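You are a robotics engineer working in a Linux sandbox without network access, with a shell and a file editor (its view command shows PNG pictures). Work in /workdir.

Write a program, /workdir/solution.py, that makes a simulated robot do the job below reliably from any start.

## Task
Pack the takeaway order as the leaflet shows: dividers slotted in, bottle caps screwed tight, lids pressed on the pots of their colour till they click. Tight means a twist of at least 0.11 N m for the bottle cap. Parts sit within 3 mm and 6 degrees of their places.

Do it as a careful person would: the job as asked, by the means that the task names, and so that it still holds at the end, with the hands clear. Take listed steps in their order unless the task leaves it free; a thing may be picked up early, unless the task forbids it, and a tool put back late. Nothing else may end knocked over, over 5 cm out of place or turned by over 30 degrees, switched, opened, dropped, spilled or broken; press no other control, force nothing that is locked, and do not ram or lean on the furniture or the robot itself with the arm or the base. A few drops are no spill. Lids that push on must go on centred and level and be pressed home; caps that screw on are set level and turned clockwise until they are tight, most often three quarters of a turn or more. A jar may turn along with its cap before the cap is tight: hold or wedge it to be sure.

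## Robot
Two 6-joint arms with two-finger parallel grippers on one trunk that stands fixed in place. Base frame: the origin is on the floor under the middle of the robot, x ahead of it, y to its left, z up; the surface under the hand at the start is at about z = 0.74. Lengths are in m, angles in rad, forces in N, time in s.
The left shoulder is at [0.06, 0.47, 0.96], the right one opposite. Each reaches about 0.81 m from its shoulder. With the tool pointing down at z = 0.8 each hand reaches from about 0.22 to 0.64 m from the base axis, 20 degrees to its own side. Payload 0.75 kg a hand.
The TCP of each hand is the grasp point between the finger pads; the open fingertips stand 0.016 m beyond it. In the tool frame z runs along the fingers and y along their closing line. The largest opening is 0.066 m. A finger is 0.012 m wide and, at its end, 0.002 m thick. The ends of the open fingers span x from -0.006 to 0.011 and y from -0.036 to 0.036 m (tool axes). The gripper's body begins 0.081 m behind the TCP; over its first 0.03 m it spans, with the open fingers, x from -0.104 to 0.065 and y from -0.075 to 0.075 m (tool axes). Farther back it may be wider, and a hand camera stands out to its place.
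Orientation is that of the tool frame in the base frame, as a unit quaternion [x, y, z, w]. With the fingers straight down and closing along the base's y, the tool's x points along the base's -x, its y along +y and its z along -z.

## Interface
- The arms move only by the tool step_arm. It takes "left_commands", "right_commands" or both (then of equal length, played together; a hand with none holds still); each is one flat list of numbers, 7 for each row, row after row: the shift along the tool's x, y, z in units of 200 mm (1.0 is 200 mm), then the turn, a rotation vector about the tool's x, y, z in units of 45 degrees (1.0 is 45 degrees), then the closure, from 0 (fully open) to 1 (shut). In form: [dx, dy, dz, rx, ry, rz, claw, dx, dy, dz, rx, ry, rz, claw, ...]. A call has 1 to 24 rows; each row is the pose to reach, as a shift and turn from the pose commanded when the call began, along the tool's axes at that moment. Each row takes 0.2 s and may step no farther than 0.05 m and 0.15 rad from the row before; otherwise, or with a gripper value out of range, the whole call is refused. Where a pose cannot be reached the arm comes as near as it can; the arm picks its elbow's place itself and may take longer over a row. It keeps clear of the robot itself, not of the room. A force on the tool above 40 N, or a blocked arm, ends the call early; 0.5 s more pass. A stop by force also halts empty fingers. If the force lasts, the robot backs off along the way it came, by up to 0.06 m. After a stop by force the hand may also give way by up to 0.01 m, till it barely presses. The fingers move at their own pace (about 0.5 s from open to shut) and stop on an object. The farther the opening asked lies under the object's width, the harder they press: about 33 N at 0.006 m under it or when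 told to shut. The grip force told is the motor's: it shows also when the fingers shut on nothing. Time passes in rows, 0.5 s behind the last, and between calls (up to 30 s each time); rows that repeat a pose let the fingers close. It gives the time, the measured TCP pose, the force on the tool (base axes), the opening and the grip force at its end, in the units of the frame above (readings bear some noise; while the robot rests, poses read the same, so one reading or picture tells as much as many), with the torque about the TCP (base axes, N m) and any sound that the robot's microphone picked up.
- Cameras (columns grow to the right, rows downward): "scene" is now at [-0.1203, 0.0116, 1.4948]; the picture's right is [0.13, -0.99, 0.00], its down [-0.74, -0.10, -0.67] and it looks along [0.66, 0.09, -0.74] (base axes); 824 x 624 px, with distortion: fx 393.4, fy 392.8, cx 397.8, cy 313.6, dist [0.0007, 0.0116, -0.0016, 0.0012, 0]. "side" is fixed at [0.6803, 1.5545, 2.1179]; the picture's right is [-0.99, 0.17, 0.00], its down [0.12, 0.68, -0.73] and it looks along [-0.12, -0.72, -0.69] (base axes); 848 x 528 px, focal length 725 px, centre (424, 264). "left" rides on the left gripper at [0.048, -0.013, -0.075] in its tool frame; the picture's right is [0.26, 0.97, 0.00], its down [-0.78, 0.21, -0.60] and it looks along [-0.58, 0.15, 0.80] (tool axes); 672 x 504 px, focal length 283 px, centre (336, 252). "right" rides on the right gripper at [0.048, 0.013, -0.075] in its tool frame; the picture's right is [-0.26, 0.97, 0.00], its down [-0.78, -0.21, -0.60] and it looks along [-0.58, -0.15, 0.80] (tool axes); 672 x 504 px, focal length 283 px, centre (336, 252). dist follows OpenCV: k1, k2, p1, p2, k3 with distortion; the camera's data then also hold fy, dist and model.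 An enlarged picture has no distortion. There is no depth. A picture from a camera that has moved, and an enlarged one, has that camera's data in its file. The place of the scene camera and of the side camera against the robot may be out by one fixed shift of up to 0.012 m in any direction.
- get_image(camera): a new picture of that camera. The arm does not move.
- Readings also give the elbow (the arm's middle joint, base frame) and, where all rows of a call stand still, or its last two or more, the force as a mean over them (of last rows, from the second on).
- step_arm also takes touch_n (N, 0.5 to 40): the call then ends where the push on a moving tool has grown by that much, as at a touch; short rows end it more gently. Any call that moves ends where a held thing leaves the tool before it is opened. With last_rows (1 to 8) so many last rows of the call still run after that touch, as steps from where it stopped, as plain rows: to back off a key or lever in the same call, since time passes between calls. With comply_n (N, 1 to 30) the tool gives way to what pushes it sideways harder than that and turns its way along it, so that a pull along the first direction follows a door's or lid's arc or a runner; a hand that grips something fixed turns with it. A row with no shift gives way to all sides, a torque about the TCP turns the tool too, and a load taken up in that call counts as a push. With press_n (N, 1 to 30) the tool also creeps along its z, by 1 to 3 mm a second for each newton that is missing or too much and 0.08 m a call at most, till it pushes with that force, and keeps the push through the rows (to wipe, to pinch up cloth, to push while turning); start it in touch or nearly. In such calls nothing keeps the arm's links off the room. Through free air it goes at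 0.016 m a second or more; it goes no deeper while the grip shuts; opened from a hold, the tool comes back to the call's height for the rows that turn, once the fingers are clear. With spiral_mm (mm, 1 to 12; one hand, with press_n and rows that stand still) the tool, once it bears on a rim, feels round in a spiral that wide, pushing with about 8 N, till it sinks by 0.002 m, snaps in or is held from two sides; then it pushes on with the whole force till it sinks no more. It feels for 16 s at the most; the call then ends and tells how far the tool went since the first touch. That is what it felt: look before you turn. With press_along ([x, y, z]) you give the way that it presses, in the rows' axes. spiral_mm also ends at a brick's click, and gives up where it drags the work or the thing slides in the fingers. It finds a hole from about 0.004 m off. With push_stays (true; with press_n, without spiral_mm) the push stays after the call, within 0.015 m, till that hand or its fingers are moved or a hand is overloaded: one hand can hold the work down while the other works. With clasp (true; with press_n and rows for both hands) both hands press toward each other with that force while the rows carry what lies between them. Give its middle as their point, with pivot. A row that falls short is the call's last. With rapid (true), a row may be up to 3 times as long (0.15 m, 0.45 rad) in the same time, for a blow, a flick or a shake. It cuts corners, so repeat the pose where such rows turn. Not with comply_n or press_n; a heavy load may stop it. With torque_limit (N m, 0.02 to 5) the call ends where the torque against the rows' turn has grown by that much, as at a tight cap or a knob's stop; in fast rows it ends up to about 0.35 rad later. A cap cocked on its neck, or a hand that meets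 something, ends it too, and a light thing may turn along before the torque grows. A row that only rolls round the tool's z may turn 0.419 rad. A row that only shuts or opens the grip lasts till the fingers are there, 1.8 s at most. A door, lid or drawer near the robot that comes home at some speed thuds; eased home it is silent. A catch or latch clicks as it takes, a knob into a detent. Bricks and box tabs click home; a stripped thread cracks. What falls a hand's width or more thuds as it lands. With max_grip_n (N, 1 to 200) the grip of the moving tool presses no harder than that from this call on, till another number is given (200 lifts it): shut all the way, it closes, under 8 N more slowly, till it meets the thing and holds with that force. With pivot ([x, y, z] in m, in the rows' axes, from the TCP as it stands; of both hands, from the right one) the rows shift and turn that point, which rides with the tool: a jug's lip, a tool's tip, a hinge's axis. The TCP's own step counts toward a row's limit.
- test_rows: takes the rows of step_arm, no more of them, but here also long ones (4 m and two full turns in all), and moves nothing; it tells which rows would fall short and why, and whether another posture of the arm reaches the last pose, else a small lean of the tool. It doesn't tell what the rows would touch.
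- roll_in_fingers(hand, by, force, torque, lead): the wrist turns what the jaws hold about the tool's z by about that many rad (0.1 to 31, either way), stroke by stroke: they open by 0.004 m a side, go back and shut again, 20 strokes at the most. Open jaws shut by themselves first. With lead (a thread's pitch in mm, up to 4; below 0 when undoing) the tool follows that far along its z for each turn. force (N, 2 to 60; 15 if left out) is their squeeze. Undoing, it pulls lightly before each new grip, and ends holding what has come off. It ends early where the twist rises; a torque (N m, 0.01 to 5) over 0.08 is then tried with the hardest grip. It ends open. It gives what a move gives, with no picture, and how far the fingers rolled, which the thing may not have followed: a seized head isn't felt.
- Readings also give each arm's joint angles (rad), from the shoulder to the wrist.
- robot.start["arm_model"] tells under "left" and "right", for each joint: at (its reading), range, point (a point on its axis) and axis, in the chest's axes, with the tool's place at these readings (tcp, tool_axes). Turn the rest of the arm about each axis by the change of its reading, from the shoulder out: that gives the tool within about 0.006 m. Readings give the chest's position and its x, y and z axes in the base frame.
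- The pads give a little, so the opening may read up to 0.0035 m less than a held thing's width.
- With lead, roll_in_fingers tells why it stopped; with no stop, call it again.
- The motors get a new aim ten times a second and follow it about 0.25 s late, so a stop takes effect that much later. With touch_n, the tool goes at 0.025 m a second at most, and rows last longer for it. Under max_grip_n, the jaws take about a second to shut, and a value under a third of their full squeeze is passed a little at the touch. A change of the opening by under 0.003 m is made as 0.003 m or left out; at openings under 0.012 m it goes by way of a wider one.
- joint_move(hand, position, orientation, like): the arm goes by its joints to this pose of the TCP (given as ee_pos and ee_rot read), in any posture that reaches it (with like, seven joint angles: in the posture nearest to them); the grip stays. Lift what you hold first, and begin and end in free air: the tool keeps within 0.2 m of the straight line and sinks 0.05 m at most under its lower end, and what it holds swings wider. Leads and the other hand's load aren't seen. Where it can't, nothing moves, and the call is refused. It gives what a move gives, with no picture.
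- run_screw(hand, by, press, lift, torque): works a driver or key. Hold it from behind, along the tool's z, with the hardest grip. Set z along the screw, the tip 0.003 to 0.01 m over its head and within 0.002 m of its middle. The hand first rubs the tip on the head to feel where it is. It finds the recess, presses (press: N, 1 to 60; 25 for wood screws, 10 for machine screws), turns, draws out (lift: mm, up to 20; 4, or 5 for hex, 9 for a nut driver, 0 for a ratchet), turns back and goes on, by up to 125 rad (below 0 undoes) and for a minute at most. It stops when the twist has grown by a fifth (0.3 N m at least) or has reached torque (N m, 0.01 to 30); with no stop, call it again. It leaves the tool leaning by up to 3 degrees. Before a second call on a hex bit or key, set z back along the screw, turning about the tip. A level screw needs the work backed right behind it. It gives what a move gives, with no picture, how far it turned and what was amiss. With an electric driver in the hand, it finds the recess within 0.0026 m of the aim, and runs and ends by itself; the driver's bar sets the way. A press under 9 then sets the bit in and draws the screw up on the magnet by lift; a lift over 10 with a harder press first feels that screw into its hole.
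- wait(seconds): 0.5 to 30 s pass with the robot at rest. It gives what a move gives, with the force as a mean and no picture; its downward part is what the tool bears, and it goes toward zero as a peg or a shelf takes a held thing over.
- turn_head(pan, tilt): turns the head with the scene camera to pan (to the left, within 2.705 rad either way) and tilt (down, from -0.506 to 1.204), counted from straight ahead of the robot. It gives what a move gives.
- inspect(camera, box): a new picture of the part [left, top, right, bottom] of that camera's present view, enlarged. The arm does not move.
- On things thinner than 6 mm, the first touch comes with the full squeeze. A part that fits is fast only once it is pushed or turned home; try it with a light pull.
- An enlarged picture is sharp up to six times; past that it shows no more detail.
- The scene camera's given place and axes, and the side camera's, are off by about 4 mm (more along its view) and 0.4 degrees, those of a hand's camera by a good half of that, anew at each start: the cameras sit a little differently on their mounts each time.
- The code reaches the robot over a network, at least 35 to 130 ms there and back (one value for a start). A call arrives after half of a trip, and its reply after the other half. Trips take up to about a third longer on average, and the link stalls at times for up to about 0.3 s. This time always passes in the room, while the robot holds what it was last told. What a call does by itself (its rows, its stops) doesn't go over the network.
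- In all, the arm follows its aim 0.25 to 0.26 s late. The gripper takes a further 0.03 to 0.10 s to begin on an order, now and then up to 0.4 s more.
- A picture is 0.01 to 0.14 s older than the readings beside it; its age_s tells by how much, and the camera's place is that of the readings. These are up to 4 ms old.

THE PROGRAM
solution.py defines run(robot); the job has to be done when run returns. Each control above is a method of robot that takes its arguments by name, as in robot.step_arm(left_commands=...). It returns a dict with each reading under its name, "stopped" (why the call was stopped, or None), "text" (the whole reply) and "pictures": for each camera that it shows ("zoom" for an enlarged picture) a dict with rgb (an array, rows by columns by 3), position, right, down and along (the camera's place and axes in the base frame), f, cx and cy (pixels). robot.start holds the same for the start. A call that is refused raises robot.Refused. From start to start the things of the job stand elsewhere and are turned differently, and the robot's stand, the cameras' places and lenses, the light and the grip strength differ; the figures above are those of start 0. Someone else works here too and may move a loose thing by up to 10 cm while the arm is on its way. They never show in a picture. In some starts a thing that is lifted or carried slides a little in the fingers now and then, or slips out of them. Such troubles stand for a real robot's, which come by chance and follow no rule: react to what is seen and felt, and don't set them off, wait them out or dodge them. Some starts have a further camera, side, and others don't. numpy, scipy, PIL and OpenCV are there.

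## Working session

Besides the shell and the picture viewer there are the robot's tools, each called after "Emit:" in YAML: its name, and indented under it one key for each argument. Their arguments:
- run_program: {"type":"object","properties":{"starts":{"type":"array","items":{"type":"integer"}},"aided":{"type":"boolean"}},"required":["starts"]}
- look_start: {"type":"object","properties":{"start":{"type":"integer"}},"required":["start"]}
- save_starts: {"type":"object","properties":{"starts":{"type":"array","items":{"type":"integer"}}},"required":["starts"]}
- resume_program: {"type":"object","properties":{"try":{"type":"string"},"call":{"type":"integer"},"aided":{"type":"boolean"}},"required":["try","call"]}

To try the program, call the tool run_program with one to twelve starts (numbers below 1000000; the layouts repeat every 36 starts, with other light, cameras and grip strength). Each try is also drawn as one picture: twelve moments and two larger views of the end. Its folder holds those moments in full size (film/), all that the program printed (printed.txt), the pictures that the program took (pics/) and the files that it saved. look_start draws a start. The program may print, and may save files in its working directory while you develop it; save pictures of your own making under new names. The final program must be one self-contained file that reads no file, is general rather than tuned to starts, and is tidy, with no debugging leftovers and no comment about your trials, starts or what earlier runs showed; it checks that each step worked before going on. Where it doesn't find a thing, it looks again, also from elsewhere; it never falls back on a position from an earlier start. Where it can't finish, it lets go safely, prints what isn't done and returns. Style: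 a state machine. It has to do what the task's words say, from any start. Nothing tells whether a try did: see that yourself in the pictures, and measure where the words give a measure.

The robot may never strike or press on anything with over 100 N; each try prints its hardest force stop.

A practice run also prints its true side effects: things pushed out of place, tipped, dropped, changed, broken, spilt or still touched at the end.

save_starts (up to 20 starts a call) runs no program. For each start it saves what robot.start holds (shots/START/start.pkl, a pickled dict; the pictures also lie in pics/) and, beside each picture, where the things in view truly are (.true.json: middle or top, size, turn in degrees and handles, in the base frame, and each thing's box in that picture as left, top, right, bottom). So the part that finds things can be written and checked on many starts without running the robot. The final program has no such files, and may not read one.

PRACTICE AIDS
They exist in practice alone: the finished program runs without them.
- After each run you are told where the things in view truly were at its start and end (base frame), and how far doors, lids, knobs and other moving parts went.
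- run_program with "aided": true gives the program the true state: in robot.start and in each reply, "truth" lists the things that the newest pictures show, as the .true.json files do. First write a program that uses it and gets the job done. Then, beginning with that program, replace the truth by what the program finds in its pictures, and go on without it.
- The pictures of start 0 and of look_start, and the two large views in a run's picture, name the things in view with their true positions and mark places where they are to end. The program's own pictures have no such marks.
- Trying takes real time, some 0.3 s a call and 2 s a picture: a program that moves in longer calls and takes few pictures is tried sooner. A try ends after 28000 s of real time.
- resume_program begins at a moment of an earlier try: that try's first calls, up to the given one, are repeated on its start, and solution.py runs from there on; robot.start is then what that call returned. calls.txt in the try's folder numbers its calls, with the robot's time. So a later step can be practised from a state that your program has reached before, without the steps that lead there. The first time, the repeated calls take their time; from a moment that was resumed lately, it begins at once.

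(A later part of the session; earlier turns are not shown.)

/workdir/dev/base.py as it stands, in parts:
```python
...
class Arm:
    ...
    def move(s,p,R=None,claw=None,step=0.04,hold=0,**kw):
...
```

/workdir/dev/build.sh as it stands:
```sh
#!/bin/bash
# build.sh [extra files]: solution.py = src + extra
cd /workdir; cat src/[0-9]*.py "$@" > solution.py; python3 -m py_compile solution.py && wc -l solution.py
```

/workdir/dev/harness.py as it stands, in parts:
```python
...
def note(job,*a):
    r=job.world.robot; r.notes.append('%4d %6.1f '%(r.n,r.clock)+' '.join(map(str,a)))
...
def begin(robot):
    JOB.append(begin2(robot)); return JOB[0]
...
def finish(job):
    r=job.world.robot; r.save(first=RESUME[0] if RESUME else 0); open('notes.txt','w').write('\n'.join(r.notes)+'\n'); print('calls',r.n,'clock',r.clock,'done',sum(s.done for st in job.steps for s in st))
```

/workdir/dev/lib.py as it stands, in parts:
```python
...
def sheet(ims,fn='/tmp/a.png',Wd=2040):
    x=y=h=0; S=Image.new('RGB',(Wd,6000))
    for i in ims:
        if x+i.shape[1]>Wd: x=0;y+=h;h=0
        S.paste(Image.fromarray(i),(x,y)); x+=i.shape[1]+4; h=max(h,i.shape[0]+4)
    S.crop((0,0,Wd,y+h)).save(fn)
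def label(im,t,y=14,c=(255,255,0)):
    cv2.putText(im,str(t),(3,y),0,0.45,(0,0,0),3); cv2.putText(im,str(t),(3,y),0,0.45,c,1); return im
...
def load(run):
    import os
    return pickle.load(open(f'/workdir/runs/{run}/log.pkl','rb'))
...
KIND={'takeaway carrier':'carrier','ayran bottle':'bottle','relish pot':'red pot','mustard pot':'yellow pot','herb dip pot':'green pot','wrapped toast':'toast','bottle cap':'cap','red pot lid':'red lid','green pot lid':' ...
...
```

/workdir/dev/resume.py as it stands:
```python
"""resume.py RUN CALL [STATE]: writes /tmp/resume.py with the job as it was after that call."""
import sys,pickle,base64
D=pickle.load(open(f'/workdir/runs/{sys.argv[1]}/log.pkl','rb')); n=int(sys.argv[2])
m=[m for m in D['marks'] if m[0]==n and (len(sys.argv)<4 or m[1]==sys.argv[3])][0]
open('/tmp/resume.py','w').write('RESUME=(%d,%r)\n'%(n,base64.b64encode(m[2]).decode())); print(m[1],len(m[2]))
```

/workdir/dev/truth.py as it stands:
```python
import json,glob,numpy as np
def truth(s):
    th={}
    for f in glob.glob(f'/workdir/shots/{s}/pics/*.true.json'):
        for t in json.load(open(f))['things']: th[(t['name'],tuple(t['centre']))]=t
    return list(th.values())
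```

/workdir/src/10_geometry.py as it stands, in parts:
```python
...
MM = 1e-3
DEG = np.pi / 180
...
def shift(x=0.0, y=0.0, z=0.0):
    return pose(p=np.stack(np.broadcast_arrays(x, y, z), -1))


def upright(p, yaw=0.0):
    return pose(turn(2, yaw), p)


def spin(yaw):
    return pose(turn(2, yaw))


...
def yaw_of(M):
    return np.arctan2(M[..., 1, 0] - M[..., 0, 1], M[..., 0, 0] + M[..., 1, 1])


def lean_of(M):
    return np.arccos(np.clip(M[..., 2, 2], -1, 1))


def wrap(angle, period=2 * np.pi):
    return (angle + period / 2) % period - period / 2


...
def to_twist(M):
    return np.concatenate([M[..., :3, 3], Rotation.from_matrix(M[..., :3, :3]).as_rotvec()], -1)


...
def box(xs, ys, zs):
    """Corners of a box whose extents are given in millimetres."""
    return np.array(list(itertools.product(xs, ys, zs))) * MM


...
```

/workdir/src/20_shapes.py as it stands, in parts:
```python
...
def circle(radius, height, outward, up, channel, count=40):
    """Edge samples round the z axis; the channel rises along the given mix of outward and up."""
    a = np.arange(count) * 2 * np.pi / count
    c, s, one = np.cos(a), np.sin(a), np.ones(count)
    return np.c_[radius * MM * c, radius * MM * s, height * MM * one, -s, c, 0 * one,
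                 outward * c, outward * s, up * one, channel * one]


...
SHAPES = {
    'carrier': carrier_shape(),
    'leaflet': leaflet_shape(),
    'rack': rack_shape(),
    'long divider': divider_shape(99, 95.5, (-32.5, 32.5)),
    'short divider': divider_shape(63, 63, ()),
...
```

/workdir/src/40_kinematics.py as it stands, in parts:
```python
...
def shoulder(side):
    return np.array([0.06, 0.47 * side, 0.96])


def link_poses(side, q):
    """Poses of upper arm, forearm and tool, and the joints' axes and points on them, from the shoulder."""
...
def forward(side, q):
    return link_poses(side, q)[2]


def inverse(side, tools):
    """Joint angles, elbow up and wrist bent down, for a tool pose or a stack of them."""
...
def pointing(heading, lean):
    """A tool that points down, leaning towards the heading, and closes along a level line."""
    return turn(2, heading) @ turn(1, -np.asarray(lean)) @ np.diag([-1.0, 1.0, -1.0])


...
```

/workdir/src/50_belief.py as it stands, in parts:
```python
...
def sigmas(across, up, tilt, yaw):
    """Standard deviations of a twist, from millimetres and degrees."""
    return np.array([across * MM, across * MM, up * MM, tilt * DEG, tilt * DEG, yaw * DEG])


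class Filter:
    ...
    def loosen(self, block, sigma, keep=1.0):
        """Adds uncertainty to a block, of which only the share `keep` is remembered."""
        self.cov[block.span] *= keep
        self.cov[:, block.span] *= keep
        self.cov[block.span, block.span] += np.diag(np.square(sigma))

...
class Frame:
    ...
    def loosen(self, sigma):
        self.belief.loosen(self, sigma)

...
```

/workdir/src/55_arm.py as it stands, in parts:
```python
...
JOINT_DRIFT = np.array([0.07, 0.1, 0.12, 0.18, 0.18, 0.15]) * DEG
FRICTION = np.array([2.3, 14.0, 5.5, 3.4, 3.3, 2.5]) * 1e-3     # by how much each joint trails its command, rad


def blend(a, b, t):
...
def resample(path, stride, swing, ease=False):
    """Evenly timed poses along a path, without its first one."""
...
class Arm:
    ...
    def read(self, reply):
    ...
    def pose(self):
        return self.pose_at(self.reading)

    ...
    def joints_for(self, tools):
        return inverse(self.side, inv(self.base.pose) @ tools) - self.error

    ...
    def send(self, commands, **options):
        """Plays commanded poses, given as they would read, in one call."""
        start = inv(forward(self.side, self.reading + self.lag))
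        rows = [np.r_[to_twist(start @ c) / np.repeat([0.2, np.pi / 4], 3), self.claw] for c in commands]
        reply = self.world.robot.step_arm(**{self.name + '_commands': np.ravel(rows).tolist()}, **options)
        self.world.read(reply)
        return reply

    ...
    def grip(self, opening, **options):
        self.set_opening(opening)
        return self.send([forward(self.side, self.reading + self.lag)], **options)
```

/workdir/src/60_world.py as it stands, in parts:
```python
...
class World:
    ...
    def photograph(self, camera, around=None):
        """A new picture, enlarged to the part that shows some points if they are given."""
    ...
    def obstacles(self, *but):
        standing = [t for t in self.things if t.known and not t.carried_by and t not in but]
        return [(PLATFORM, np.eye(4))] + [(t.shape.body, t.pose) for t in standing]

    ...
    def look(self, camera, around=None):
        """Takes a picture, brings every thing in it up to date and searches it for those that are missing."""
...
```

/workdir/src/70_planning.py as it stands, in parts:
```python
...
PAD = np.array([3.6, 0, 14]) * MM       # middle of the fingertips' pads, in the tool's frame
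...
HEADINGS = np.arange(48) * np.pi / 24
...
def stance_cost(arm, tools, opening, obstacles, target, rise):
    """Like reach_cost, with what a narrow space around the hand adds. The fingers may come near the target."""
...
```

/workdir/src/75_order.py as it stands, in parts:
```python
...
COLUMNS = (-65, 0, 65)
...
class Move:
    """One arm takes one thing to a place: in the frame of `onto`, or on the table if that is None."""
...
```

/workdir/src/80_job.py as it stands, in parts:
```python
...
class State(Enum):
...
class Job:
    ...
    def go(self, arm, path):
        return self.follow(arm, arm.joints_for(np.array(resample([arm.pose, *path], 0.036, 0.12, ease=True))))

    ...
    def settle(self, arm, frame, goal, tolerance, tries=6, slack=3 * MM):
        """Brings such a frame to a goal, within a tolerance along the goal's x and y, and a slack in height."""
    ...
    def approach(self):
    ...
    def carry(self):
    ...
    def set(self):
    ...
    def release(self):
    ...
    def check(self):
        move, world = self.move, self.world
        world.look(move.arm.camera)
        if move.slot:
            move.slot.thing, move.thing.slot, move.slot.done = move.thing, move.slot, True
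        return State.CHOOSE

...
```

```bash
cd /workdir; cat /tmp/p2.py; cat dev/lib.py | head -90; ls shots | tr '\n' ' '
```

```text
exec(open('/workdir/dev/lib.py').read())
exec(open('/workdir/dev/truth.py').read())
exec(open('/workdir/dev/harness.py').read())
class Fake:
    def __init__(s,n): s.start=pickle.load(open(f'/workdir/shots/{n}/start.pkl','rb'))
for n in map(int,sys.argv[1:]):
    job=Job(Fake(n)); w=job.world
    for t in w.things: t.found=False; t.parent=None
    tr=truth(n); seed(w,tr)
    t0=time.time()
    for t in w.things[3:]:
        if not t.known: t.reset(None,upright([.5,-.3+.07*w.rng.uniform(-1,1),TABLE]),ON_TABLE); t.found=True
    job.arrange(); out=[]
    thaw(freeze(job),w.robot)
    while True:
        try:
            if job.choose() is not State.APPROACH: break
        except Trouble as e: out.append(str(e)); break
        m=job.move; a=m.arm; g=GRIPS[m.thing.kind]
        a.opening=(g.width+g.spare)*MM; goal=shift(z=g.rise)@m.source@m.grasp
        p=find_path(a,goal,np.zeros((0,3)),w.obstacles()); a.reading=a.joints_for(goal)
        m.thing.reset(a,inv(m.grasp),ON_TABLE); goal=shift(z=job.entry())@m.target@m.grasp
        p2=find_path(a,goal,carry(m.thing.local,m.thing.shape.skin),w.obstacles()); a.reading=a.joints_for(goal)
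        out.append('%s%s:%s%.0f@%.0f%s%s'%(m.thing.kind[:2],m.thing.kind[-1],a.name[0],m.cost,lean_of(m.grasp@pose(turn(0,np.pi)))/DEG,'' if m.slot else 'R','!' if p is None or p2 is None else ''))
        m.thing.reset(m.onto,m.place,ON_TABLE)
        if m.slot: m.slot.thing,m.thing.slot,m.slot.done=m.thing,m.slot,True
        if len(out)>30: break
    print(n,'%.0fs'%(time.time()-t0),' '.join(out))
"""Loads the source modules into one namespace, plus drawing helpers."""
import re, glob, sys, pickle, json, time
from PIL import Image
for _f in sorted(glob.glob('/workdir/src/[0-9]*.py')): exec(compile(open(_f).read(),_f,'exec'))
np.set_printoptions(precision=4, suppress=True, linewidth=200)
def cam_of(pic):
    R=np.stack([pic['right'],pic['down'],pic['along']],1); u,_,v=np.linalg.svd(R)
    return pose(u@v,pic['position'])
def draw_edges(im,view,edges,k=1,col=None):
    off=edges.offsets(view,1.5) if len(edges) else []
    for p,o in zip(edges.pixels,off):
        c=col or ((0,255,0) if abs(o)<0.9 else (255,0,255))
        cv2.circle(im,(int((p[0]*k-.5)*16),int((p[1]*k-.5)*16)),int(11*max(1,k*0.7)),c,-1,cv2.LINE_AA,4)
    return im
def sheet(ims,fn='/tmp/a.png',Wd=2040):
    x=y=h=0; S=Image.new('RGB',(Wd,6000))
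    for i in ims:
        if x+i.shape[1]>Wd: x=0;y+=h;h=0
        S.paste(Image.fromarray(i),(x,y)); x+=i.shape[1]+4; h=max(h,i.shape[0]+4)
    S.crop((0,0,Wd,y+h)).save(fn)
def label(im,t,y=14,c=(255,255,0)):
    cv2.putText(im,str(t),(3,y),0,0.45,(0,0,0),3); cv2.putText(im,str(t),(3,y),0,0.45,c,1); return im
def plot(series,W=1000,H=230,title='',x=None):
    im=np.full((H,W,3),255,'u1'); lo=min(np.nanmin(s) for s in series); hi=max(np.nanmax(s) for s in series)+1e-9
    for k,s in enumerate(series):
        xs=np.arange(len(s)) if x is None else np.asarray(x); xs=(xs-xs.min())/(np.ptp(xs)+1e-9)
        p=np.c_[60+xs*(W-70),H-8-(np.asarray(s)-lo)/(hi-lo)*(H-16)].astype('i4'); c=[(200,0,0),(0,0,220),(0,150,0),(200,130,0)][k%4]
        if x is None: cv2.polylines(im,[p],False,c,1,cv2.LINE_AA)
        for u in p: cv2.circle(im,tuple(map(int,u)),2,c,-1)
    for t in np.linspace(lo,hi,5): cv2.putText(im,'%.3g'%t,(0,int(H-4-(t-lo)/(hi-lo)*(H-16))),0,0.4,(0,0,0))
    if x is not None: title+=' x %.3g..%.3g'%(np.min(x),np.max(x))
    cv2.putText(im,title,(70,14),0,0.45,(0,0,0)); return im
def unpack(r):
    r=dict(r)
    if r.get('pictures'): r['pictures']={k:{**p,'rgb':cv2.imdecode(np.frombuffer(p['rgb'],'u1'),1)} for k,p in r['pictures'].items()}
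    return r
def load(run):
    import os
    return pickle.load(open(f'/workdir/runs/{run}/log.pkl','rb'))
def qread(r,name):
    side=SIDES[name]; q=np.delete(r[name+'_joint angles'],2); _,_,tool,axes,points=link_poses(side,q); J=np.cross(axes,tool[:3,3]-points).T
    return q+J.T@np.linalg.solve(J@J.T+0.01*np.eye(3),r[name+'_ee_pos']-shoulder(side)-tool[:3,3])
KIND={'takeaway carrier':'carrier','ayran bottle':'bottle','relish pot':'red pot','mustard pot':'yellow pot','herb dip pot':'green pot','wrapped toast':'toast','bottle cap':'cap','red pot lid':'red lid','green pot lid':'green lid','yellow pot lid':'yellow lid'}
class Replay:
    """Feeds logged pictures to a World."""
    def __init__(s,run):
        s.L=load(run)['log']; s.start=unpack(s.L[0][2]); s.w=World(s); s.w.photograph=lambda c,a=None: s.pic; s.i=0
    def steps(s):
        for s.i,(m,k,r) in enumerate(s.L):
            if s.i==0: continue
            if 'left_ee_pos' in r: s.w.read(r)
            if m in('inspect','get_image'):
                s.pic=list(unpack(r)['pictures'].values())[0]; s.truth=r.get('truth')
                yield (s.w.scene if k['camera']=='scene' else s.w.arms[k['camera']=='right'].camera),(None if m=='get_image' else 1)
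def overlay(w,cam,view,pic,k=1):
    im=cv2.resize(pic['rgb'],None,fx=k,fy=k,interpolation=cv2.INTER_CUBIC) if k!=1 else pic['rgb'].copy()
    for t in w.things:
        if t.known:
            e=Edges(view,w.group(cam,[t]),inv(cam.pose)@t.pose); draw_edges(im,view,e,k)
    return im
def vs_truth(w,truth):
    out=[]
    for t in truth:
        kind=KIND.get(t['name'],t['name']); c=[x for x in w.things if x.kind==kind and x.known]
        if not c: out.append((kind,None)); continue
        d=[carry(x.pose,[0,0,x.shape.size[2]/2])-t['centre'] for x in c]; j=int(np.argmin([norm(e) for e in d]))
        out.append((kind,np.r_[d[j]*1000,0 if c[j].shape.round else wrap(yaw_of(c[j].pose)-t['yaw']*DEG,np.pi)/DEG]))
    return out
def seed(w,truth,sig=0.4):
    for t in truth:
        kind=KIND.get(t['name'],t['name']); x=[x for x in w.things if x.kind==kind and not x.known][0]
        x.reset(None,upright([*t['centre'][:2],t['foot_top_z'][0]],0 if x.shape.round else t['yaw']*DEG),sigmas(sig,0.5 if 'div' in kind else 0.1,1 if 'div' in kind else 0.1,0.3)); x.found=True
exec(compile(open('/workdir/dev/harness.py').read(),'harness','exec'))
def relook(run,n,D=None):
    """Repeats the logged look of call n with the present code."""
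    D=D or load(run); _,name,around,kw,data=[l for l in D['looks'] if l[0]==n][0]
    job=thaw(data,None); w=job.world; r=unpack(D['log'][n-D['first']][2]); pic=list(r['pictures'].values())[0]
    w.photograph=lambda c,a=None: pic; cam=w.scene if name=='scene' else w.arms[name=='right'].camera
    return job,cam,around,pic,r.get('truth')
def show(run,ns,k=1,fn='/tmp/a.png',raw=False):
    D=load(run); ims=[]
    for n in ns:
        job,cam,around,pic,tr=relook(run,n,D); w=job.world; v=w.look(cam,around)
        im=cv2.resize(pic['rgb'],None,fx=k,fy=k,interpolation=cv2.INTER_CUBIC) if raw else overlay(w,cam,v,pic,k)
        ims.append(label(im,'%d %s %s'%(n,cam.name,job.state.name)))
        print(n,' '.join('%s:%d/%d'%(t.kind[:3]+t.kind[-1],t.fit.matched,t.fit.expected) for t in w.things if t.fit),'missing',[t.kind for t in w.things if not t.known])
    sheet(ims,fn,min(2040,sum(i.shape[1]+4 for i in ims)))
0 1 10 11 12 13 14 15 16 17 2 3 4 5 6 7 8 9 
```

```bash
cd /workdir; ls runs/015_start9 runs/015_start9/film; cat runs/015_start9/printed.txt | tail -20; python3 -c "
import json
print(json.dumps(json.load(open('shots/1/pics/000_scene.true.json')))[:2500])" 2>&1 | head -30; ls shots/1 shots/1/pics
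```

```text
runs/015_start9:
calls.txt
film
film.png
log.pkl
notes.txt
pics
printed.txt
solution.py

runs/015_start9/film:
00_0s.png
01_29s.png
02_59s.png
03_76s.png
04_93s.png
05_118s.png
06_141s.png
07_177s.png
08_213s.png
09_250s.png
10_316s.png
11_352s.png
m,[shift(*e)@cmd(m.arm)])
                     ~~~^^^^^^^^^^^^^^^^^^^^^^^^^^^^^^
  File "solution.py", line 1790, in raw
    r=a.send(C,**kw); a.lag=wrap(inverse(a.side,C[-1])-a.reading); return r
  File "solution.py", line 879, in send
    reply = self.world.robot.step_arm(**{self.name + '_commands': np.ravel(rows).tolist()}, **options)
  File "solution.py", line 1726, in call
    t=time.time(); r=f(**kw); s.spent+=time.time()-t; s.n+=1; s.log.append((name,kw,s.pack(r))); s.clock=r.get('clock',s.clock); s.last=r
                     ~^^^^^^
    return self._answer()
           ~~~~~~~~~~~~^^
Refused: row 1 steps farther than a row can; nothing moved

calls 296 clock 352.2 done 8
{"time_s": 0.0, "things": [{"name": "takeaway carrier", "centre": [0.436, 0.111, 0.757], "size": [0.276, 0.133, 0.034], "yaw": 68.0, "tilt": 0, "foot_top_z": [0.74, 0.774], "box": [293, 314, 426, 403]}, {"name": "long divider", "centre": [0.457, -0.25, 0.766], "size": [0.198, 0.003, 0.038], "yaw": -81.0, "tilt": 0, "foot_top_z": [0.747, 0.785], "box": [473, 340, 559, 359]}, {"name": "short divider", "centre": [0.377, -0.262, 0.766], "size": [0.126, 0.003, 0.038], "yaw": -81.0, "tilt": 0, "foot_top_z": [0.747, 0.785], "box": [497, 370, 557, 387]}, {"name": "short divider", "centre": [0.417, -0.256, 0.766], "size": [0.126, 0.003, 0.038], "yaw": -81.0, "tilt": 0, "foot_top_z": [0.747, 0.785], "box": [492, 355, 551, 372]}, {"name": "ayran bottle", "centre": [0.646, 0.246, 0.8], "size": [0.054, 0.054, 0.12], "yaw": 55.0, "tilt": 0, "foot_top_z":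 [0.74, 0.86], "box": [303, 259, 328, 303]}, {"name": "ayran bottle", "centre": [0.685, 0.366, 0.8], "size": [0.054, 0.054, 0.12], "yaw": -28.0, "tilt": 0, "foot_top_z": [0.74, 0.86], "box": [262, 248, 288, 292]}, {"name": "ayran bottle", "centre": [0.571, 0.547, 0.8], "size": [0.054, 0.054, 0.12], "yaw": -49.0, "tilt": 0, "foot_top_z": [0.74, 0.86], "box": [175, 275, 210, 320]}, {"name": "relish pot", "centre": [0.648, -0.111, 0.766], "size": [0.052, 0.052, 0.052], "yaw": 118.0, "tilt": 0, "foot_top_z": [0.74, 0.792], "box": [441, 292, 449, 305]}, {"name": "mustard pot", "centre": [0.674, -0.354, 0.766], "size": [0.052, 0.052, 0.052], "yaw": 179.0, "tilt": 0, "foot_top_z": [0.74, 0.792], "box": [529, 274, 553, 300]}, {"name": "herb dip pot", "centre": [0.533, -0.097, 0.766], "size": [0.052, 0.052, 0.052], "yaw": 132.0, "tilt": 0, "foot_top_z": [0.74, 0.792], "box": [438, 310, 458, 338]}, {"name": "wrapped toast", "centre": [0.542, 0.39, 0.78], "size": [0.112, 0.029, 0.08], "yaw": -94.0, "tilt": 0, "foot_top_z": [0.74, 0.82], "box": [224, 296, 278, 328]}, {"name": "wrapped toast", "centre": [0.386, 0.367, 0.78], "size": [0.112, 0.029, 0.08], "yaw": -8.0, "tilt": 0, "foot_top_z": [0.74, 0.82], "box": [219, 334, 262, 395]}, {"name": "bottle cap", "centre": [0.475, 0.443, 0.747], "size": [0.037, 0.037, 0.015], "yaw": 112.0, "tilt": 0, "foot_top_z": [0.74, 0.755], "box": [218, 334, 235, 348]}, {"name": "bottle cap", "centre": [0.308, 0.442, 0.747], "size": [0.037, 0.037, 0.015], "yaw": 19.0, "tilt": 0, "foot_top_z": [0.74, 0.755], "box": [191, 392, 210, 410]}, {"name": "bottle cap", "centre": [0.372, 0.5, 0.747], "size": [0.
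shots/1:
pics
start.pkl

shots/1/pics:
000_left.json
000_left.png
000_left.true.json
000_right.json
000_right.png
000_right.true.json
000_scene.json
000_scene.png
000_scene.true.json
000_side.json
000_side.png
000_side.true.json
```

```bash
cd /workdir; cat dev/truth.py; cat > /tmp/lay.py <<'E'
exec(open('/workdir/dev/lib.py').read())
exec(open('/workdir/dev/truth.py').read())
ims=[]
col={'carrier':(150,110,60),'bottle':(0,0,255),'cap':(0,170,255),'toast':(220,160,120),'long divider':(0,0,0),'short divider':(0,0,0)}
for n in range(18):
    tr=truth(n); im=np.full((230,400,3),255,'u1'); s=260
    P=lambda x,y:(int(215-y*s),int(228-x*s))
    for side in(1,-1):
        cv2.circle(im,P(.06,.47*side),int(.575*s),(0,200,0),1); 
    c=[t for t in tr if t['name']=='takeaway carrier'][0]; C=upright([*c['centre'][:2],.74],c['yaw']*DEG)
    d=[[min(norm(carry(C,[x*MM,y*MM,0])[:2]-shoulder(sd)[:2]) for sd in(1,-1)) for x in COLUMNS] for y in(32.5,-32.5)]
    print(n,c['centre'][:2],c['yaw'],np.round(d,3).tolist())
    for t in tr:
        k=KIND.get(t['name'],t['name']); M=upright([*t['centre'][:2],.74],t['yaw']*DEG)
        cc=col.get(k,{'r':(255,0,0),'y':(220,200,0),'g':(0,160,0)}.get(k[0]))
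        X=carry(M,SHAPES[k].body.corners); h=cv2.convexHull(np.array([P(*p[:2]) for p in X],'i4'))
        cv2.polylines(im,[h],True,cc,1) if 'lid' in k else cv2.fillConvexPoly(im,h,cc)
    ims.append(label(im,n))
sheet(ims,'/tmp/a.png',1620)
E
python3 /tmp/lay.py
```

```text
import json,glob,numpy as np
def truth(s):
    th={}
    for f in glob.glob(f'/workdir/shots/{s}/pics/*.true.json'):
        for t in json.load(open(f))['things']: th[(t['name'],tuple(t['centre']))]=t
    return list(th.values())
0 [0.432, 0.064] -88.0 [[0.527, 0.572, 0.621], [0.48, 0.53, 0.579]]
1 [0.436, 0.111] 68.0 [[0.519, 0.49, 0.468], [0.576, 0.55, 0.531]]
2 [0.395, 0.096] 152.0 [[0.574, 0.514, 0.455], [0.554, 0.492, 0.43]]
3 [0.498, 0.028] -90.0 [[0.603, 0.646, 0.639], [0.554, 0.6, 0.593]]
4 [0.499, 0.131] -83.0 [[0.537, 0.578, 0.624], [0.486, 0.532, 0.581]]
5 [0.368, 0.169] 15.0 [[0.372, 0.403, 0.442], [0.432, 0.459, 0.493]]
6 [0.433, -0.006] -86.0 [[0.573, 0.618, 0.574], [0.533, 0.574, 0.526]]
7 [0.437, 0.035] -90.0 [[0.552, 0.597, 0.601], [0.506, 0.555, 0.559]]
8 [0.484, 0.068] 15.0 [[0.524, 0.557, 0.595], [0.583, 0.612, 0.647]]
9 [0.456, 0.255] -177.0 [[0.523, 0.468, 0.417], [0.493, 0.435, 0.378]]
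10 [0.426, 0.134] -94.0 [[0.487, 0.523, 0.564], [0.432, 0.472, 0.517]]
11 [0.396, -0.01] -91.0 [[0.556, 0.589, 0.539], [0.514, 0.552, 0.498]]
12 [0.437, 0.011] -143.0 [[0.632, 0.604, 0.54], [0.568, 0.562, 0.559]]
13 [0.433, 0.106] -90.0 [[0.504, 0.545, 0.59], [0.453, 0.498, 0.548]]
14 [0.425, 0.167] -90.0 [[0.463, 0.5, 0.542], [0.409, 0.45, 0.496]]
15 [0.476, -0.064] 179.0 [[0.608, 0.559, 0.513], [0.651, 0.605, 0.563]]
16 [0.483, 0.124] 91.0 [[0.568, 0.522, 0.481], [0.614, 0.572, 0.534]]
17 [0.412, 0.074] -106.0 [[0.527, 0.558, 0.593], [0.469, 0.503, 0.542]]
```

View /tmp/a.png

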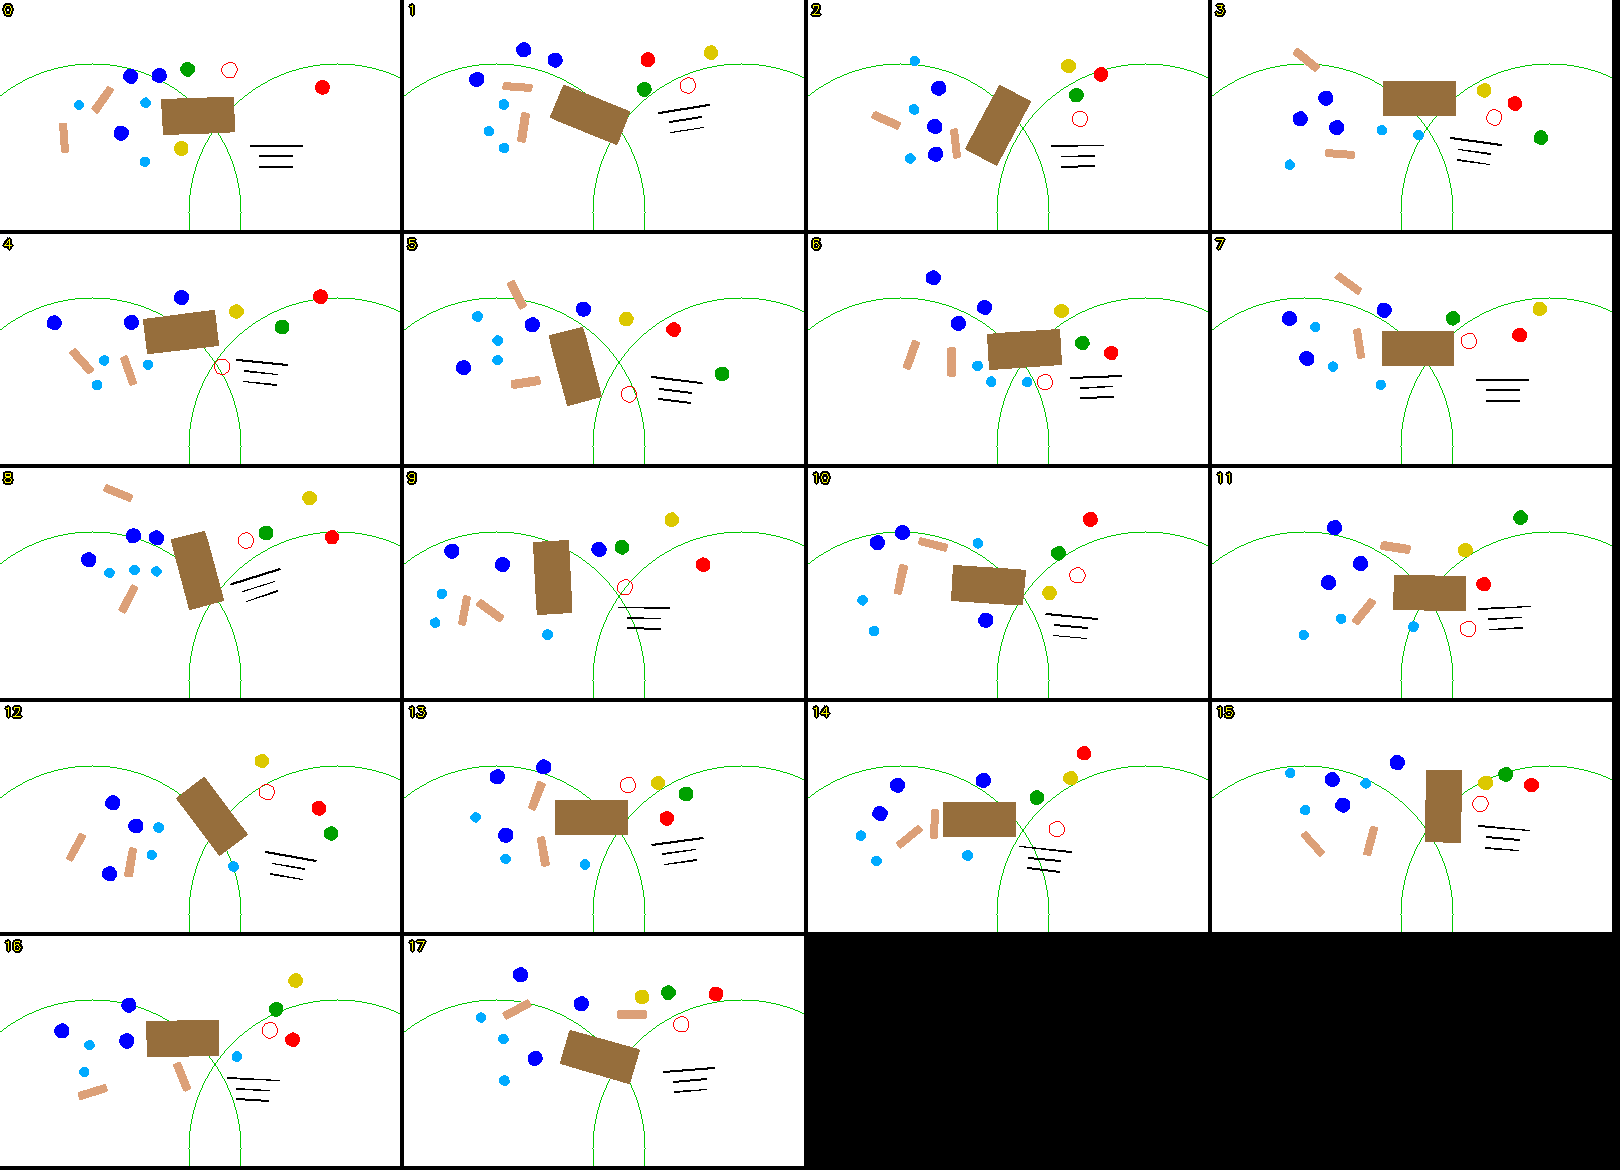

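```bash
cd /workdir; cut -c1-170 runs/014_start9/notes.txt | tail -42
```

```text
 172  228.9 APPROACH bottle  fit 66/84
 179  236.3 GRIP bottle open 53.3 inhand [ 0.3  0.4 -0.1  0.4  0.3  0. ] fit 90/132
 184  244.2 CARRY bottle err [-0.8 -1.5 45.4  0.1  0.1  0.2] fit 58/92
 184  244.2    settle True 0 [-0.8 -1.5 45.4]
 185  246.2    sink 32.0 0.0 [ 0.1  1.7 31.3] [ 0.9 -1.6  2.6]
 187  248.6    settle True 2 [-0.4 -0.2  6.1]
 188  249.6    sink -1.0 0.0 [-0.2 -0.7  0.1] [-3.9  1.3  6.8]
 188  249.6 SET bottle err [-0.2 -0.7  0.1 -0.1  0.1 -0.3] fit 58/92
 190  251.8 RELEASE bottle  fit 58/92
 191  251.8 CHECK bottle err [ 0.5 -1.  -0.  -0.2 -0.3  0. ] fit 83/101
 191  251.8 CHOOSE cap left cost 0.1 lean 0 off 0 
 194  258.4 APPROACH cap  fit 78/84
 199  263.3 GRIP cap open 35.9 inhand [ 1.  -0.1  0.9 -0.3 -0.3  0. ] fit 80/112
 203  269.4 CARRY cap err [ 0.6 -1.3 21.  -0.5 -0.2 -0.1] fit 87/112
 207  272.9    settle True 4 [-0.2  0.1 15.9]
 208  273.9    sink 4.999999999999999 0.0 [ 1.9 -0.8  9.1] [ 0.2 -0.5  9.6]
 209  274.9    sink 4.999999999999999 2.0 [ 1.1 -0.5  3.6] [-0.2 -0.5  5.7]
 209  274.9 SET cap err [ 1.1 -0.5  3.6 -0.3 -0.2  0.1] fit 87/112
 210  274.9 in h 3.6 head -27 xy [ 0.8 -0.9] F [-0.2 -0.5  5.7] T [ 0.19  0.19 -0.05]  tle [390. 283. 803.] y18 t1 | cap [390. 283. 863.] y7 t1 
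 211  275.8    sink 0.0 0.0 [ 2.3 -0.3  3.4] [ 3.6 -1.9 14.6]
 212  275.8 sunk h 3.4 head -27 xy [ 1.9 -1.3] F [ 3.6 -1.9 14.6] T [0.02 0.28 0.08]  tle [390. 283. 803.] y18 t1 | cap [391. 282. 863.] y7 t1 
 214  278.0 turn h 3.1 head -67 xy [ 5.9 -3.7] F [ 0.7  0.9 10.4] T [-0.04 -0.07 -0.02]  tle [394. 281. 803.] y9 t2 | cap [395. 280. 863.] y-33 t2 
 216  280.6 turn h -2.3 head -106 xy [ 5.5 -1.7] F [-2.4  1.7  9.4] T [ 0.08 -0.14 -0.03]  tle [395. 283. 803.] y6 t0 | cap [395. 282. 862.] y-67 t0 
 220  286.3 regrip h -5.7 head -27 xy [ 0.3 -2.7] F [ 8.5 -5.2  0. ] T [ 0.21  0.23 -0.05]  tle [394. 281. 804.] y7 t2 | cap [393. 279. 863.] y-66 t2 
 222  288.9 turn h -7.1 head -65 xy [ 7.5 -2. ] F [-0.8  2.8 10.7] T [-0.09  0.12  0.13]  tle [398. 279. 803.] y-18 t1 | cap [398. 278. 863.] y-106 t1 
 224  292.2 turn h -7.2 head -105 xy [ 8.3 -2.3] F [ 2.2 -0.4 11.6] T [-0.02 -0.25  0.06]  tle [397. 278. 803.] y-52 t0 | cap [397. 278. 862.] y-147 t0 
 228  297.7 regrip h -10.2 head -27 xy [ 1.9 -1.6] F [ 0.   0.3 -0.2] T [-0.23 -0.22  0.01]  tle [387. 286. 805.] y-29 t6 | cap [380. 285. 864.] y-124 t6 
 230  299.9 turn h -10.9 head -66 xy [  4.1 -12.1] F [-4.3 -1.5 14.4] T [ 0.04 -0.22  0.18]  tle [389. 280. 803.] y-66 t0 | cap [389. 280. 862.] y-162 t0 
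 232  302.0 turn h -10.7 head -106 xy [ 3.7 -5.6] F [-5.3  2.4 11.8] T [-0.05 -0.43  0.19]  tle [395. 287. 803.] y-106 t1 | cap [396. 287. 863.] y159 t1 
 236  308.0 regrip h -14.7 head -27 xy [ 0.5 -3.5] F [ 5.4 -2.3  0.6] T [-0.09 -0.05  0.04]  tle [382. 286. 805.] y-95 t6 | cap [376. 285. 864.] y170 t6 
 238  310.2 turn h -15.8 head -66 xy [ -1.4 -14.6] F [-6.4 -2.5 11.8] T [-0.19  0.25  0.12]  tle [384. 280. 804.] y-133 t3 | cap [381. 281. 863.] y131 t3 
 240  312.3 turn h -16.4 head -106 xy [ -5.  -12.6] F [-9.1  0.6 10.7] T [-0.1   0.25  0.3 ]  tle [387. 283. 803.] y-173 t0 | cap [387. 284. 862.] y92 t0 
 244  318.3 regrip h -21.5 head -27 xy [-1.2 -3.4] F [11.5 -6.2 -6.4] T [0.03 0.28 0.03]  tle [386. 281. 803.] y-94 t0 | cap [386. 281. 863.] y171 t0 
 246  320.8 turn h -21.6 head -66 xy [ 4.2 -5.9] F [-0.3  0.2 13.2] T [0.11 0.38 0.08]  tle [392. 279. 803.] y-132 t0 | cap [392. 279. 862.] y133 t0 
 248  324.2 turn h -21.6 head -106 xy [ 3.1 -6.3] F [-3.1  1.2 11.2] T [0.04 0.01 0.26]  tle [393. 279. 803.] y-172 t0 | cap [393. 279. 862.] y92 t0 
 252  329.3 regrip h -21.6 head -28 xy [ 0.7 -6.2] F [ 6.3 -2.2  2.5] T [-0.04  0.4  -0.02]  tle [388. 278. 803.] y-94 t1 | cap [388. 278. 863.] y171 t1 
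 254  332.2 turn h -21.5 head -66 xy [ 5.7 -6.2] F [-3.9  2.8 11.2] T [ 0.11 -0.19  0.12]  tle [394. 279. 803.] y-132 t0 | cap [394. 279. 862.] y133 t0 
 256  334.3 turn h -21.6 head -106 xy [ 4.7 -6.3] F [-3.3  3.  12.2] T [-0.16 -0.12  0.25]  tle [394. 279. 803.] y-172 t0 | cap [394. 279. 862.] y92 t0 
 260  339.4 regrip h -21.5 head -28 xy [ 0.7 -6.5] F [ 5.7 -2.3  3.8] T [ 0.09  0.34 -0.07]  tle [388. 278. 803.] y-94 t0 | cap [388. 278. 862.] y170 t0 
 262  342.8 turn h -21.5 head -65 xy [ 6.2 -6.8] F [-6.   4.2 11.6] T [-0.22 -0.35  0.25]  tle [394. 279. 803.] y-132 t0 | cap [394. 279. 862.] y133 t0 
 264  344.9 turn h -21.6 head -106 xy [ 5.7 -5.5] F [-4.8  3.1 11.5] T [-0.14 -0.21  0.25]  tle [395. 280. 803.] y-172 t0 | cap [395. 280. 862.] y93 t0 
 268  350.1 regrip h -21.6 head -28 xy [ 2.2 -6. ] F [ 8.5 -4.4  1.8] T [ 0.18  0.16 -0.07]  tle [389. 278. 803.] y-94 t0 | cap [389. 279. 862.] y171 t0 
```

```bash
cd /workdir; python3 - <<'E'
import re
def sub(fn,a,b,c=1):
    s=open(fn).read(); assert a in s,(fn,a); open(fn,'w').write(s.replace(a,b) if c==0 else s.replace(a,b,c))
sub('src/55_arm.py',"by how much each joint trails its command, rad\n","by how much each joint trails its command, rad\nSTIFFNESS = np.array([200, 300, 250, 50, 50, 15.0])             # N m per rad\n")
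open('src/55_arm.py','a').write('''

class Push:
    """A frame in an arm's tool that bears straight down on something, at whatever height it rests."""

    def __init__(self, arm, frame):
        self.arm, self.frame = arm, frame
        self.last = arm.reading
        self.friction = FRICTION * np.sign(self.give(arm.reading).round(5))
        self.trim = np.zeros(6)

    def give(self, q):
        """By how much the joints yield to each newton."""
        _, _, tool, axes, points = link_poses(self.arm.side, q)
        return -np.cross(axes, (tool @ self.frame)[:3, 3] - points)[:, 2] / STIFFNESS

    def joints(self, goals):
        height = (self.arm.pose @ self.frame)[2, 3]
        return self.arm.joints_for(shift(z=height - goals[..., 2, 3]) @ goals @ inv(self.frame))

    def step(self, goals, force, **options):
        """Takes the frame from over the first goal through the others, and makes up for how far it was pushed aside."""
        arm, joints = self.arm, self.joints(goals)
        commands = [forward(arm.side, arm.reading + arm.lag)]
        for last, q in zip(joints, joints[1:]):
            self.friction = np.where(np.abs(q - last) > 1e-3, np.sign(q - last) * FRICTION, self.friction)
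            commands.append(forward(arm.side, q + self.friction + force * self.give(q) + self.trim))
        reply = arm.send(resample(commands, 0.008, 0.14), **options)
        arm.lag = np.zeros(6) if reply['stopped'] else wrap(inverse(arm.side, commands[-1]) - arm.reading)
        self.trim += 0.6 * (self.joints(goals[-1]) - arm.reading)
        return reply

    def end(self):
        self.arm.send(resample([forward(self.arm.side, self.arm.reading + lag) for lag in (self.arm.lag, 0)], 0.008, 0.14))
        self.arm.lag = np.zeros(6)
''')
E
cat > dev/x_cap.py <<'E'
import re
def tell(job,what,M,push,pic=True):
    w=job.world; r=w.robot.last; a=push.arm
    if pic: w.photograph(w.scene,carry(M,box((-50,50),(-50,50),(-110,40))))
    T=[t for t in w.robot.truth if t['name'] in('ayran bottle','bottle cap') and norm(np.array(t['centre'][:2])-M[:2,3])<.02] if pic else []
    T.sort(key=lambda t:t['name'])
    note(job,what,'d',((a.pose@push.frame-M)[:3,3]/MM).round(1),'F',a.force.round(),'Tz %.2f T6 %.2f'%(a.torque[2],-a.torque@a.pose[:3,2]),'trim',(push.trim*1e3).round().astype(int),r['stopped'] or '',
         'b %s y%.0f t%.0f z%.0f rel %.0f'%((np.array(T[0]['centre'])*1e3).astype(int),T[0]['yaw'],T[0]['tilt'],T[1]['centre'][2]*1e3,(T[1]['yaw']-T[0]['yaw'])%360) if len(T)==2 else '',*[l for l in r['text'].split('\n') if not re.match('left|right|chest|head|clock',l)])
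def plan_stroke(w,cap,leans):
    best=None
    for arm in w.arms:
        for L in leans:
            R=pointing(0,L); G=pose(R,np.array([0,0,3+2*np.cos(L)+5*abs(np.sin(L))])*MM-R@PAD)
            cost=stance_cost(arm,upright(cap.position)@spin(HEADINGS)@G,54*MM,w.obstacles(cap,cap.parent),(cap.shape.body,cap.pose),0.035)
            ok=cost<12
            for k in range(48):
                n=0
                while n<47 and ok[(k-n)%48]: n+=1
                s=min(n,30)-abs(L)/DEG*0.4
                if n>2 and (best is None or s+n*.01>best[0]): best=(s+n*.01,arm,G,HEADINGS[k],(n-1)*7.5*DEG,L)
    return best[1:]
def run(robot):
    job=begin(robot); w=job.world
    try:
        if job.state is State.SET: job.set()
        job.release(); job.check(); cap=job.move.thing
        total=0
        while total<LIMIT*DEG:
            arm,G,h,span,L=plan_stroke(w,cap,np.array(LS)*DEG); note(job,'stroke',arm.name,h/DEG,span/DEG,L/DEG)
            job.move=Move(0,cap,arm,G,h-yaw_of(cap.pose)); job.approach(); S=job.move.source; F=inv(G)
            job.settle(arm,F,shift(z=0.018)@S,3*MM); job.settle(arm,F,S,np.array([1.2,1.2])*MM,slack=1.5*MM)
            arm.grip(0,max_grip_n=200); p=Push(arm,F); tell(job,'gripped',S,p)
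            for f in(4,8,12): p.step(np.array([S,S]),f); tell(job,'press %d'%f,S,p,f==12)
            st=(15 if L else 30)*DEG
            for a in np.arange(st,span+1e-3,st):
                f=12 if total<(LIMIT-130)*DEG else 20 if total<(LIMIT-65)*DEG else 27
                p.step(S@spin(-np.arange(a-st,a+1e-3,7.5*DEG)),f); total+=st; tell(job,'%d f%d'%(round(total/DEG),f),S,p)
                if total>=LIMIT*DEG: break
            p.end(); tell(job,'end',S,p,0); arm.grip(50*MM); tell(job,'open',S,p)
            job.go(arm,[shift(z=0.035)@arm.pose]); cap.parent.loosen(sigmas(2,0,0.3,0)); cap.loosen(sigmas(0.2,1,0.3,0)); w.look(arm.camera)
            note(job,'cap in bottle',to_twist(cap.local)[:3]/MM,lean_of(cap.local)/DEG,'bottle',(cap.parent.local-cap.parent.slot.place)[:3,3]/MM)
    except Exception: print(traceback.format_exc()[-800:])
    finish(job)
E
python3 dev/resume.py 014_start9 209 SCREW; echo "LIMIT=560; LS=[0]" > /tmp/par.py; dev/build.sh dev/harness.py /tmp/resume.py /tmp/par.py dev/x_cap.py
```

```text
SCREW 270093
1860 solution.py
```

Emit:
resume_program:
  try: "014_start9"
  call: 209
  aided: true

```text
start 9: the program ran to its end; ended at 357 s after 82 calls; force stops 0; side effects: none; picture: runs/016_start9/film.png
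truly, at the start (base frame, m): takeaway carrier middle [0.456, 0.255, 0.757], turned -177.0 degrees; long divider middle [0.339, -0.097, 0.766], turned -91.0 degrees; short divider middle [0.259, -0.096, 0.766], turned -91.0 degrees; short divider middle [0.299, -0.097, 0.766], turned -91.0 degrees; ayran bottle middle [0.564, 0.077, 0.8], turned 3.0 degrees; ayran bottle middle [0.506, 0.448, 0.8], turned -164.0 degrees; ayran bottle middle [0.557, 0.643, 0.8], turned 52.0 degrees; relish pot middle [0.505, -0.323, 0.766], turned -10.0 degrees; mustard pot middle [0.678, -0.203, 0.766], turned 85.0 degrees; herb dip pot middle [0.572, -0.012, 0.766], turned -116.0 degrees; wrapped toast middle [0.329, 0.496, 0.78], turned 53.0 degrees; wrapped toast middle [0.329, 0.594, 0.78], turned 170.0 degrees; bottle cap middle [0.236, 0.275, 0.747], turned -171.0 degrees; bottle cap middle [0.393, 0.681, 0.747], turned 63.0 degrees; bottle cap middle [0.282, 0.707, 0.747], turned 55.0 degrees; red pot lid middle [0.418, -0.023, 0.745], turned 155.0 degrees
truly, at the end (base frame, m): takeaway carrier middle [0.456, 0.255, 0.757], turned -177.0 degrees; long divider middle [0.456, 0.255, 0.762], turned 3.0 degrees; short divider middle [0.488, 0.257, 0.762], turned -87.0 degrees; short divider middle [0.424, 0.253, 0.762], turned -87.0 degrees; ayran bottle middle [0.454, 0.287, 0.803], turned 50.0 degrees; ayran bottle middle [0.519, 0.29, 0.803], turned 171.0 degrees; ayran bottle middle [0.385, 0.284, 0.803], turned -12.0 degrees; relish pot middle [0.505, -0.323, 0.766], turned -10.0 degrees; mustard pot middle [0.678, -0.203, 0.766], turned 85.0 degrees; herb dip pot middle [0.572, -0.012, 0.766], turned -116.0 degrees; wrapped toast middle [0.341, 0.247, 0.783],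 turned -87.0 degrees; wrapped toast middle [0.573, 0.261, 0.783], turned 93.0 degrees; bottle cap middle [0.236, 0.275, 0.747], turned -171.0 degrees; bottle cap middle [0.385, 0.284, 0.859], turned 157.0 degrees; bottle cap middle [0.282, 0.707, 0.747], turned 55.0 degrees; red pot lid middle [0.418, -0.023, 0.745], turned 155.0 degrees
calls 291 clock 357.2 done 9
```

```bash
cd /workdir; cut -c1-200 runs/016_start9/notes.txt | grep -v "^ *[0-9]* *[0-9.]* *\(sink\|settle\)"
```

```text
 212  277.1 stroke left 127.5 315.0 0.0
 223  293.1 gripped d [-1.7 -0.8  1.1] F [ 4. -1.  0.] Tz 0.05 T6 0.05 trim [0 0 0 0 0 0]  b [388 283 803] y18 t1 z863 rel 349
 224  294.2 press 4 d [-0.5 -1.   0.6] F [-8.  3. 14.] Tz -0.02 T6 -0.02 trim [-2  0  0  0  0 -2]  
 225  295.0 press 8 d [-0.3 -0.8  0.6] F [-4.  2. 17.] Tz 0.00 T6 -0.00 trim [-3  0  0 -1  0 -1]  
 227  295.8 press 12 d [ 0.3 -0.8  0.6] F [-2. -2. 21.] Tz 0.04 T6 0.04 trim [-3 -1  1 -2  1  1]  b [389 283 803] y18 t0 z863 rel 348
 229  297.4 30 f12 d [ 0.7 -0.7  0.3] F [-7.  2. 18.] Tz 0.11 T6 0.11 trim [-4 -2  3 -2  1 -3]  b [389 283 803] y17 t0 z863 rel 320
 231  298.9 60 f12 d [ 1.1 -0.7  0.1] F [-5.  1. 16.] Tz 0.11 T6 0.11 trim [-4 -5  8  0 -2 -5]  b [390 283 803] y17 t0 z862 rel 290
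 233  300.4 90 f12 d [ 1.3 -0.1 -0.2] F [-1. -2. 16.] Tz 0.09 T6 0.09 trim [-4 -5  8 -1  1 -6]  b [390 284 803] y17 t0 z862 rel 260
 235  302.0 120 f12 d [ 1.2 -0.1 -0.2] F [-5.  3. 15.] Tz -0.06 T6 -0.06 trim [-2 -5  7 -2  5  0]  b [390 284 803] y17 t0 z862 rel 229
 237  303.6 150 f12 d [ 0.8 -0.2 -0.6] F [-3.  1. 15.] Tz 0.10 T6 0.10 trim [-3 -6  9  0  5 -2]  b [390 284 803] y16 t0 z862 rel 201
 239  305.1 180 f12 d [ 1.3 -0.1 -0.9] F [-1.  0. 15.] Tz 0.01 T6 0.01 trim [-3 -8 12  3  4 -2]  b [390 284 803] y16 t0 z861 rel 170
 241  306.7 210 f12 d [ 0.4  0.7 -1.3] F [ 7. -4. 17.] Tz 0.03 T6 0.03 trim [-3 -7 11  5  4 -5]  b [390 284 803] y16 t0 z861 rel 141
 243  308.4 240 f12 d [-2.4  0.8 -1.3] F [ 6. -3.  5.] Tz 0.02 T6 0.02 trim [-5 -4  6  7  5 -8]  b [387 284 803] y10 t0 z861 rel 117
 245  310.0 270 f12 d [-2.   0.3 -1.6] F [ 6. -6.  6.] Tz -0.02 T6 -0.02 trim [-5 -2  3  6  3 -4]  b [387 284 803] y10 t0 z861 rel 86
 247  311.6 300 f12 d [-2.1  0.6 -2. ] F [ 7. -5.  6.] Tz -0.01 T6 -0.01 trim [-6  0  0  5  2 -3]  b [387 284 803] y10 t0 z861 rel 56
 248  312.7 end d [-2.2  0.7 -1.7] F [-5.  3. -1.] Tz 0.04 T6 0.04 trim [-6  0  0  5  2 -3]  
 250  313.5 open d [-1.4  0.3 -1.5] F [0. 0. 0.] Tz 0.05 T6 0.05 trim [-6  0  0  5  2 -3]  b [387 285 803] y10 t0 z861 rel 56
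 252  314.8 cap in bottle [ -0.1794   0.2302 111.5331] 0.1522662796248814 bottle [-1.9198  1.0569  0.226 ]
 252  314.8 stroke left 127.5 315.0 0.0
 264  337.0 gripped d [-0.6 -1.1 -0.5] F [-2.  1.  5.] Tz 0.06 T6 0.06 trim [0 0 0 0 0 0]  b [386 284 803] y10 t0 z861 rel 57
 265  337.9 press 4 d [-0.4 -1.1 -0.5] F [ 2. -2. 10.] Tz 0.05 T6 0.05 trim [-3 -1  1  2 -1 -3]  
 266  338.7 press 8 d [ 0.2 -0.9 -0.9] F [ 4. -2. 17.] Tz -0.05 T6 -0.05 trim [-3 -1  1  0  1 -1]  
 268  339.5 press 12 d [ 0.3 -0.7 -0.9] F [ 5. -2. 20.] Tz 0.08 T6 0.08 trim [-3  0 -1 -2  5  2]  b [387 284 803] y9 t0 z860 rel 57
 270  341.2 330 f12 d [ 0.4 -1.1 -1.2] F [-4.  1. 12.] Tz 0.14 T6 0.14 trim [-4 -2  4 -2  1 -3]  b [387 284 803] y9 t0 z860 rel 28
 272  342.8 360 f12 d [ 0.1 -0.7 -1.3] F [-4.  0. 13.] Tz -0.03 T6 -0.03 trim [-4 -3  4 -3  1 -1]  b [387 285 803] y9 t0 z860 rel 357
 274  344.3 390 f12 d [ 0.4 -0.2 -1.6] F [-7.  2. 14.] Tz 0.09 T6 0.09 trim [-3 -4  7 -5 -1 -1]  b [388 285 803] y9 t0 z860 rel 327
 276  345.8 420 f12 d [ 0.5  0.7 -1.7] F [-4.  0. 14.] Tz 0.10 T6 0.10 trim [-2 -4  6 -5  1 -3]  b [388 285 803] y9 t0 z859 rel 298
 278  347.4 450 f12 d [ 0.8  0.7 -1.8] F [-5.  2. 14.] Tz -0.01 T6 -0.01 trim [-1 -4  6 -3  2  0]  b [388 285 803] y8 t0 z859 rel 268
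 280  348.9 480 f20 d [ 1.3  0.9 -2.3] F [-2.  0. 22.] Tz 0.07 T6 0.07 trim [ 0 -5  7 -1  1 -4]  b [388 285 803] y8 t0 z859 rel 239
 282  350.4 510 f20 d [ 1.4  1.4 -2.8] F [ 5. -2. 24.] Tz -0.01 T6 -0.01 trim [ 2 -4  7  1  3 -3]  b [388 285 803] y8 t0 z859 rel 208
 284  352.0 540 f27 d [-1.5  1.1 -2.8] F [ 8. -4. 16.] Tz 0.12 T6 0.12 trim [ 2  1 -1  1  9 -8]  b [385 284 803] y1 t0 z859 rel 186
 286  353.5 570 f27 d [-1.1  0.6 -2.7] F [ 5. -2. 16.] Tz 0.21 T6 0.21 trim [  2   2  -3   2   9 -17]  b [385 284 803] y-11 t0 z858 rel 168
 287  354.9 end d [-1.2  0.3 -2.7] F [-2.  1. -3.] Tz -0.08 T6 -0.08 trim [  2   2  -3   2   9 -17]  
 289  355.9 open d [-1.3  0.1 -2.6] F [ 2. -0. -2.] Tz 0.06 T6 0.06 trim [  2   2  -3   2   9 -17]  b [385 284 803] y-12 t0 z859 rel 169
 291  357.2 cap in bottle [ -0.0851   0.2178 109.7455] 0.3694089090094567 bottle [-4.3464  0.594   0.2393]
```

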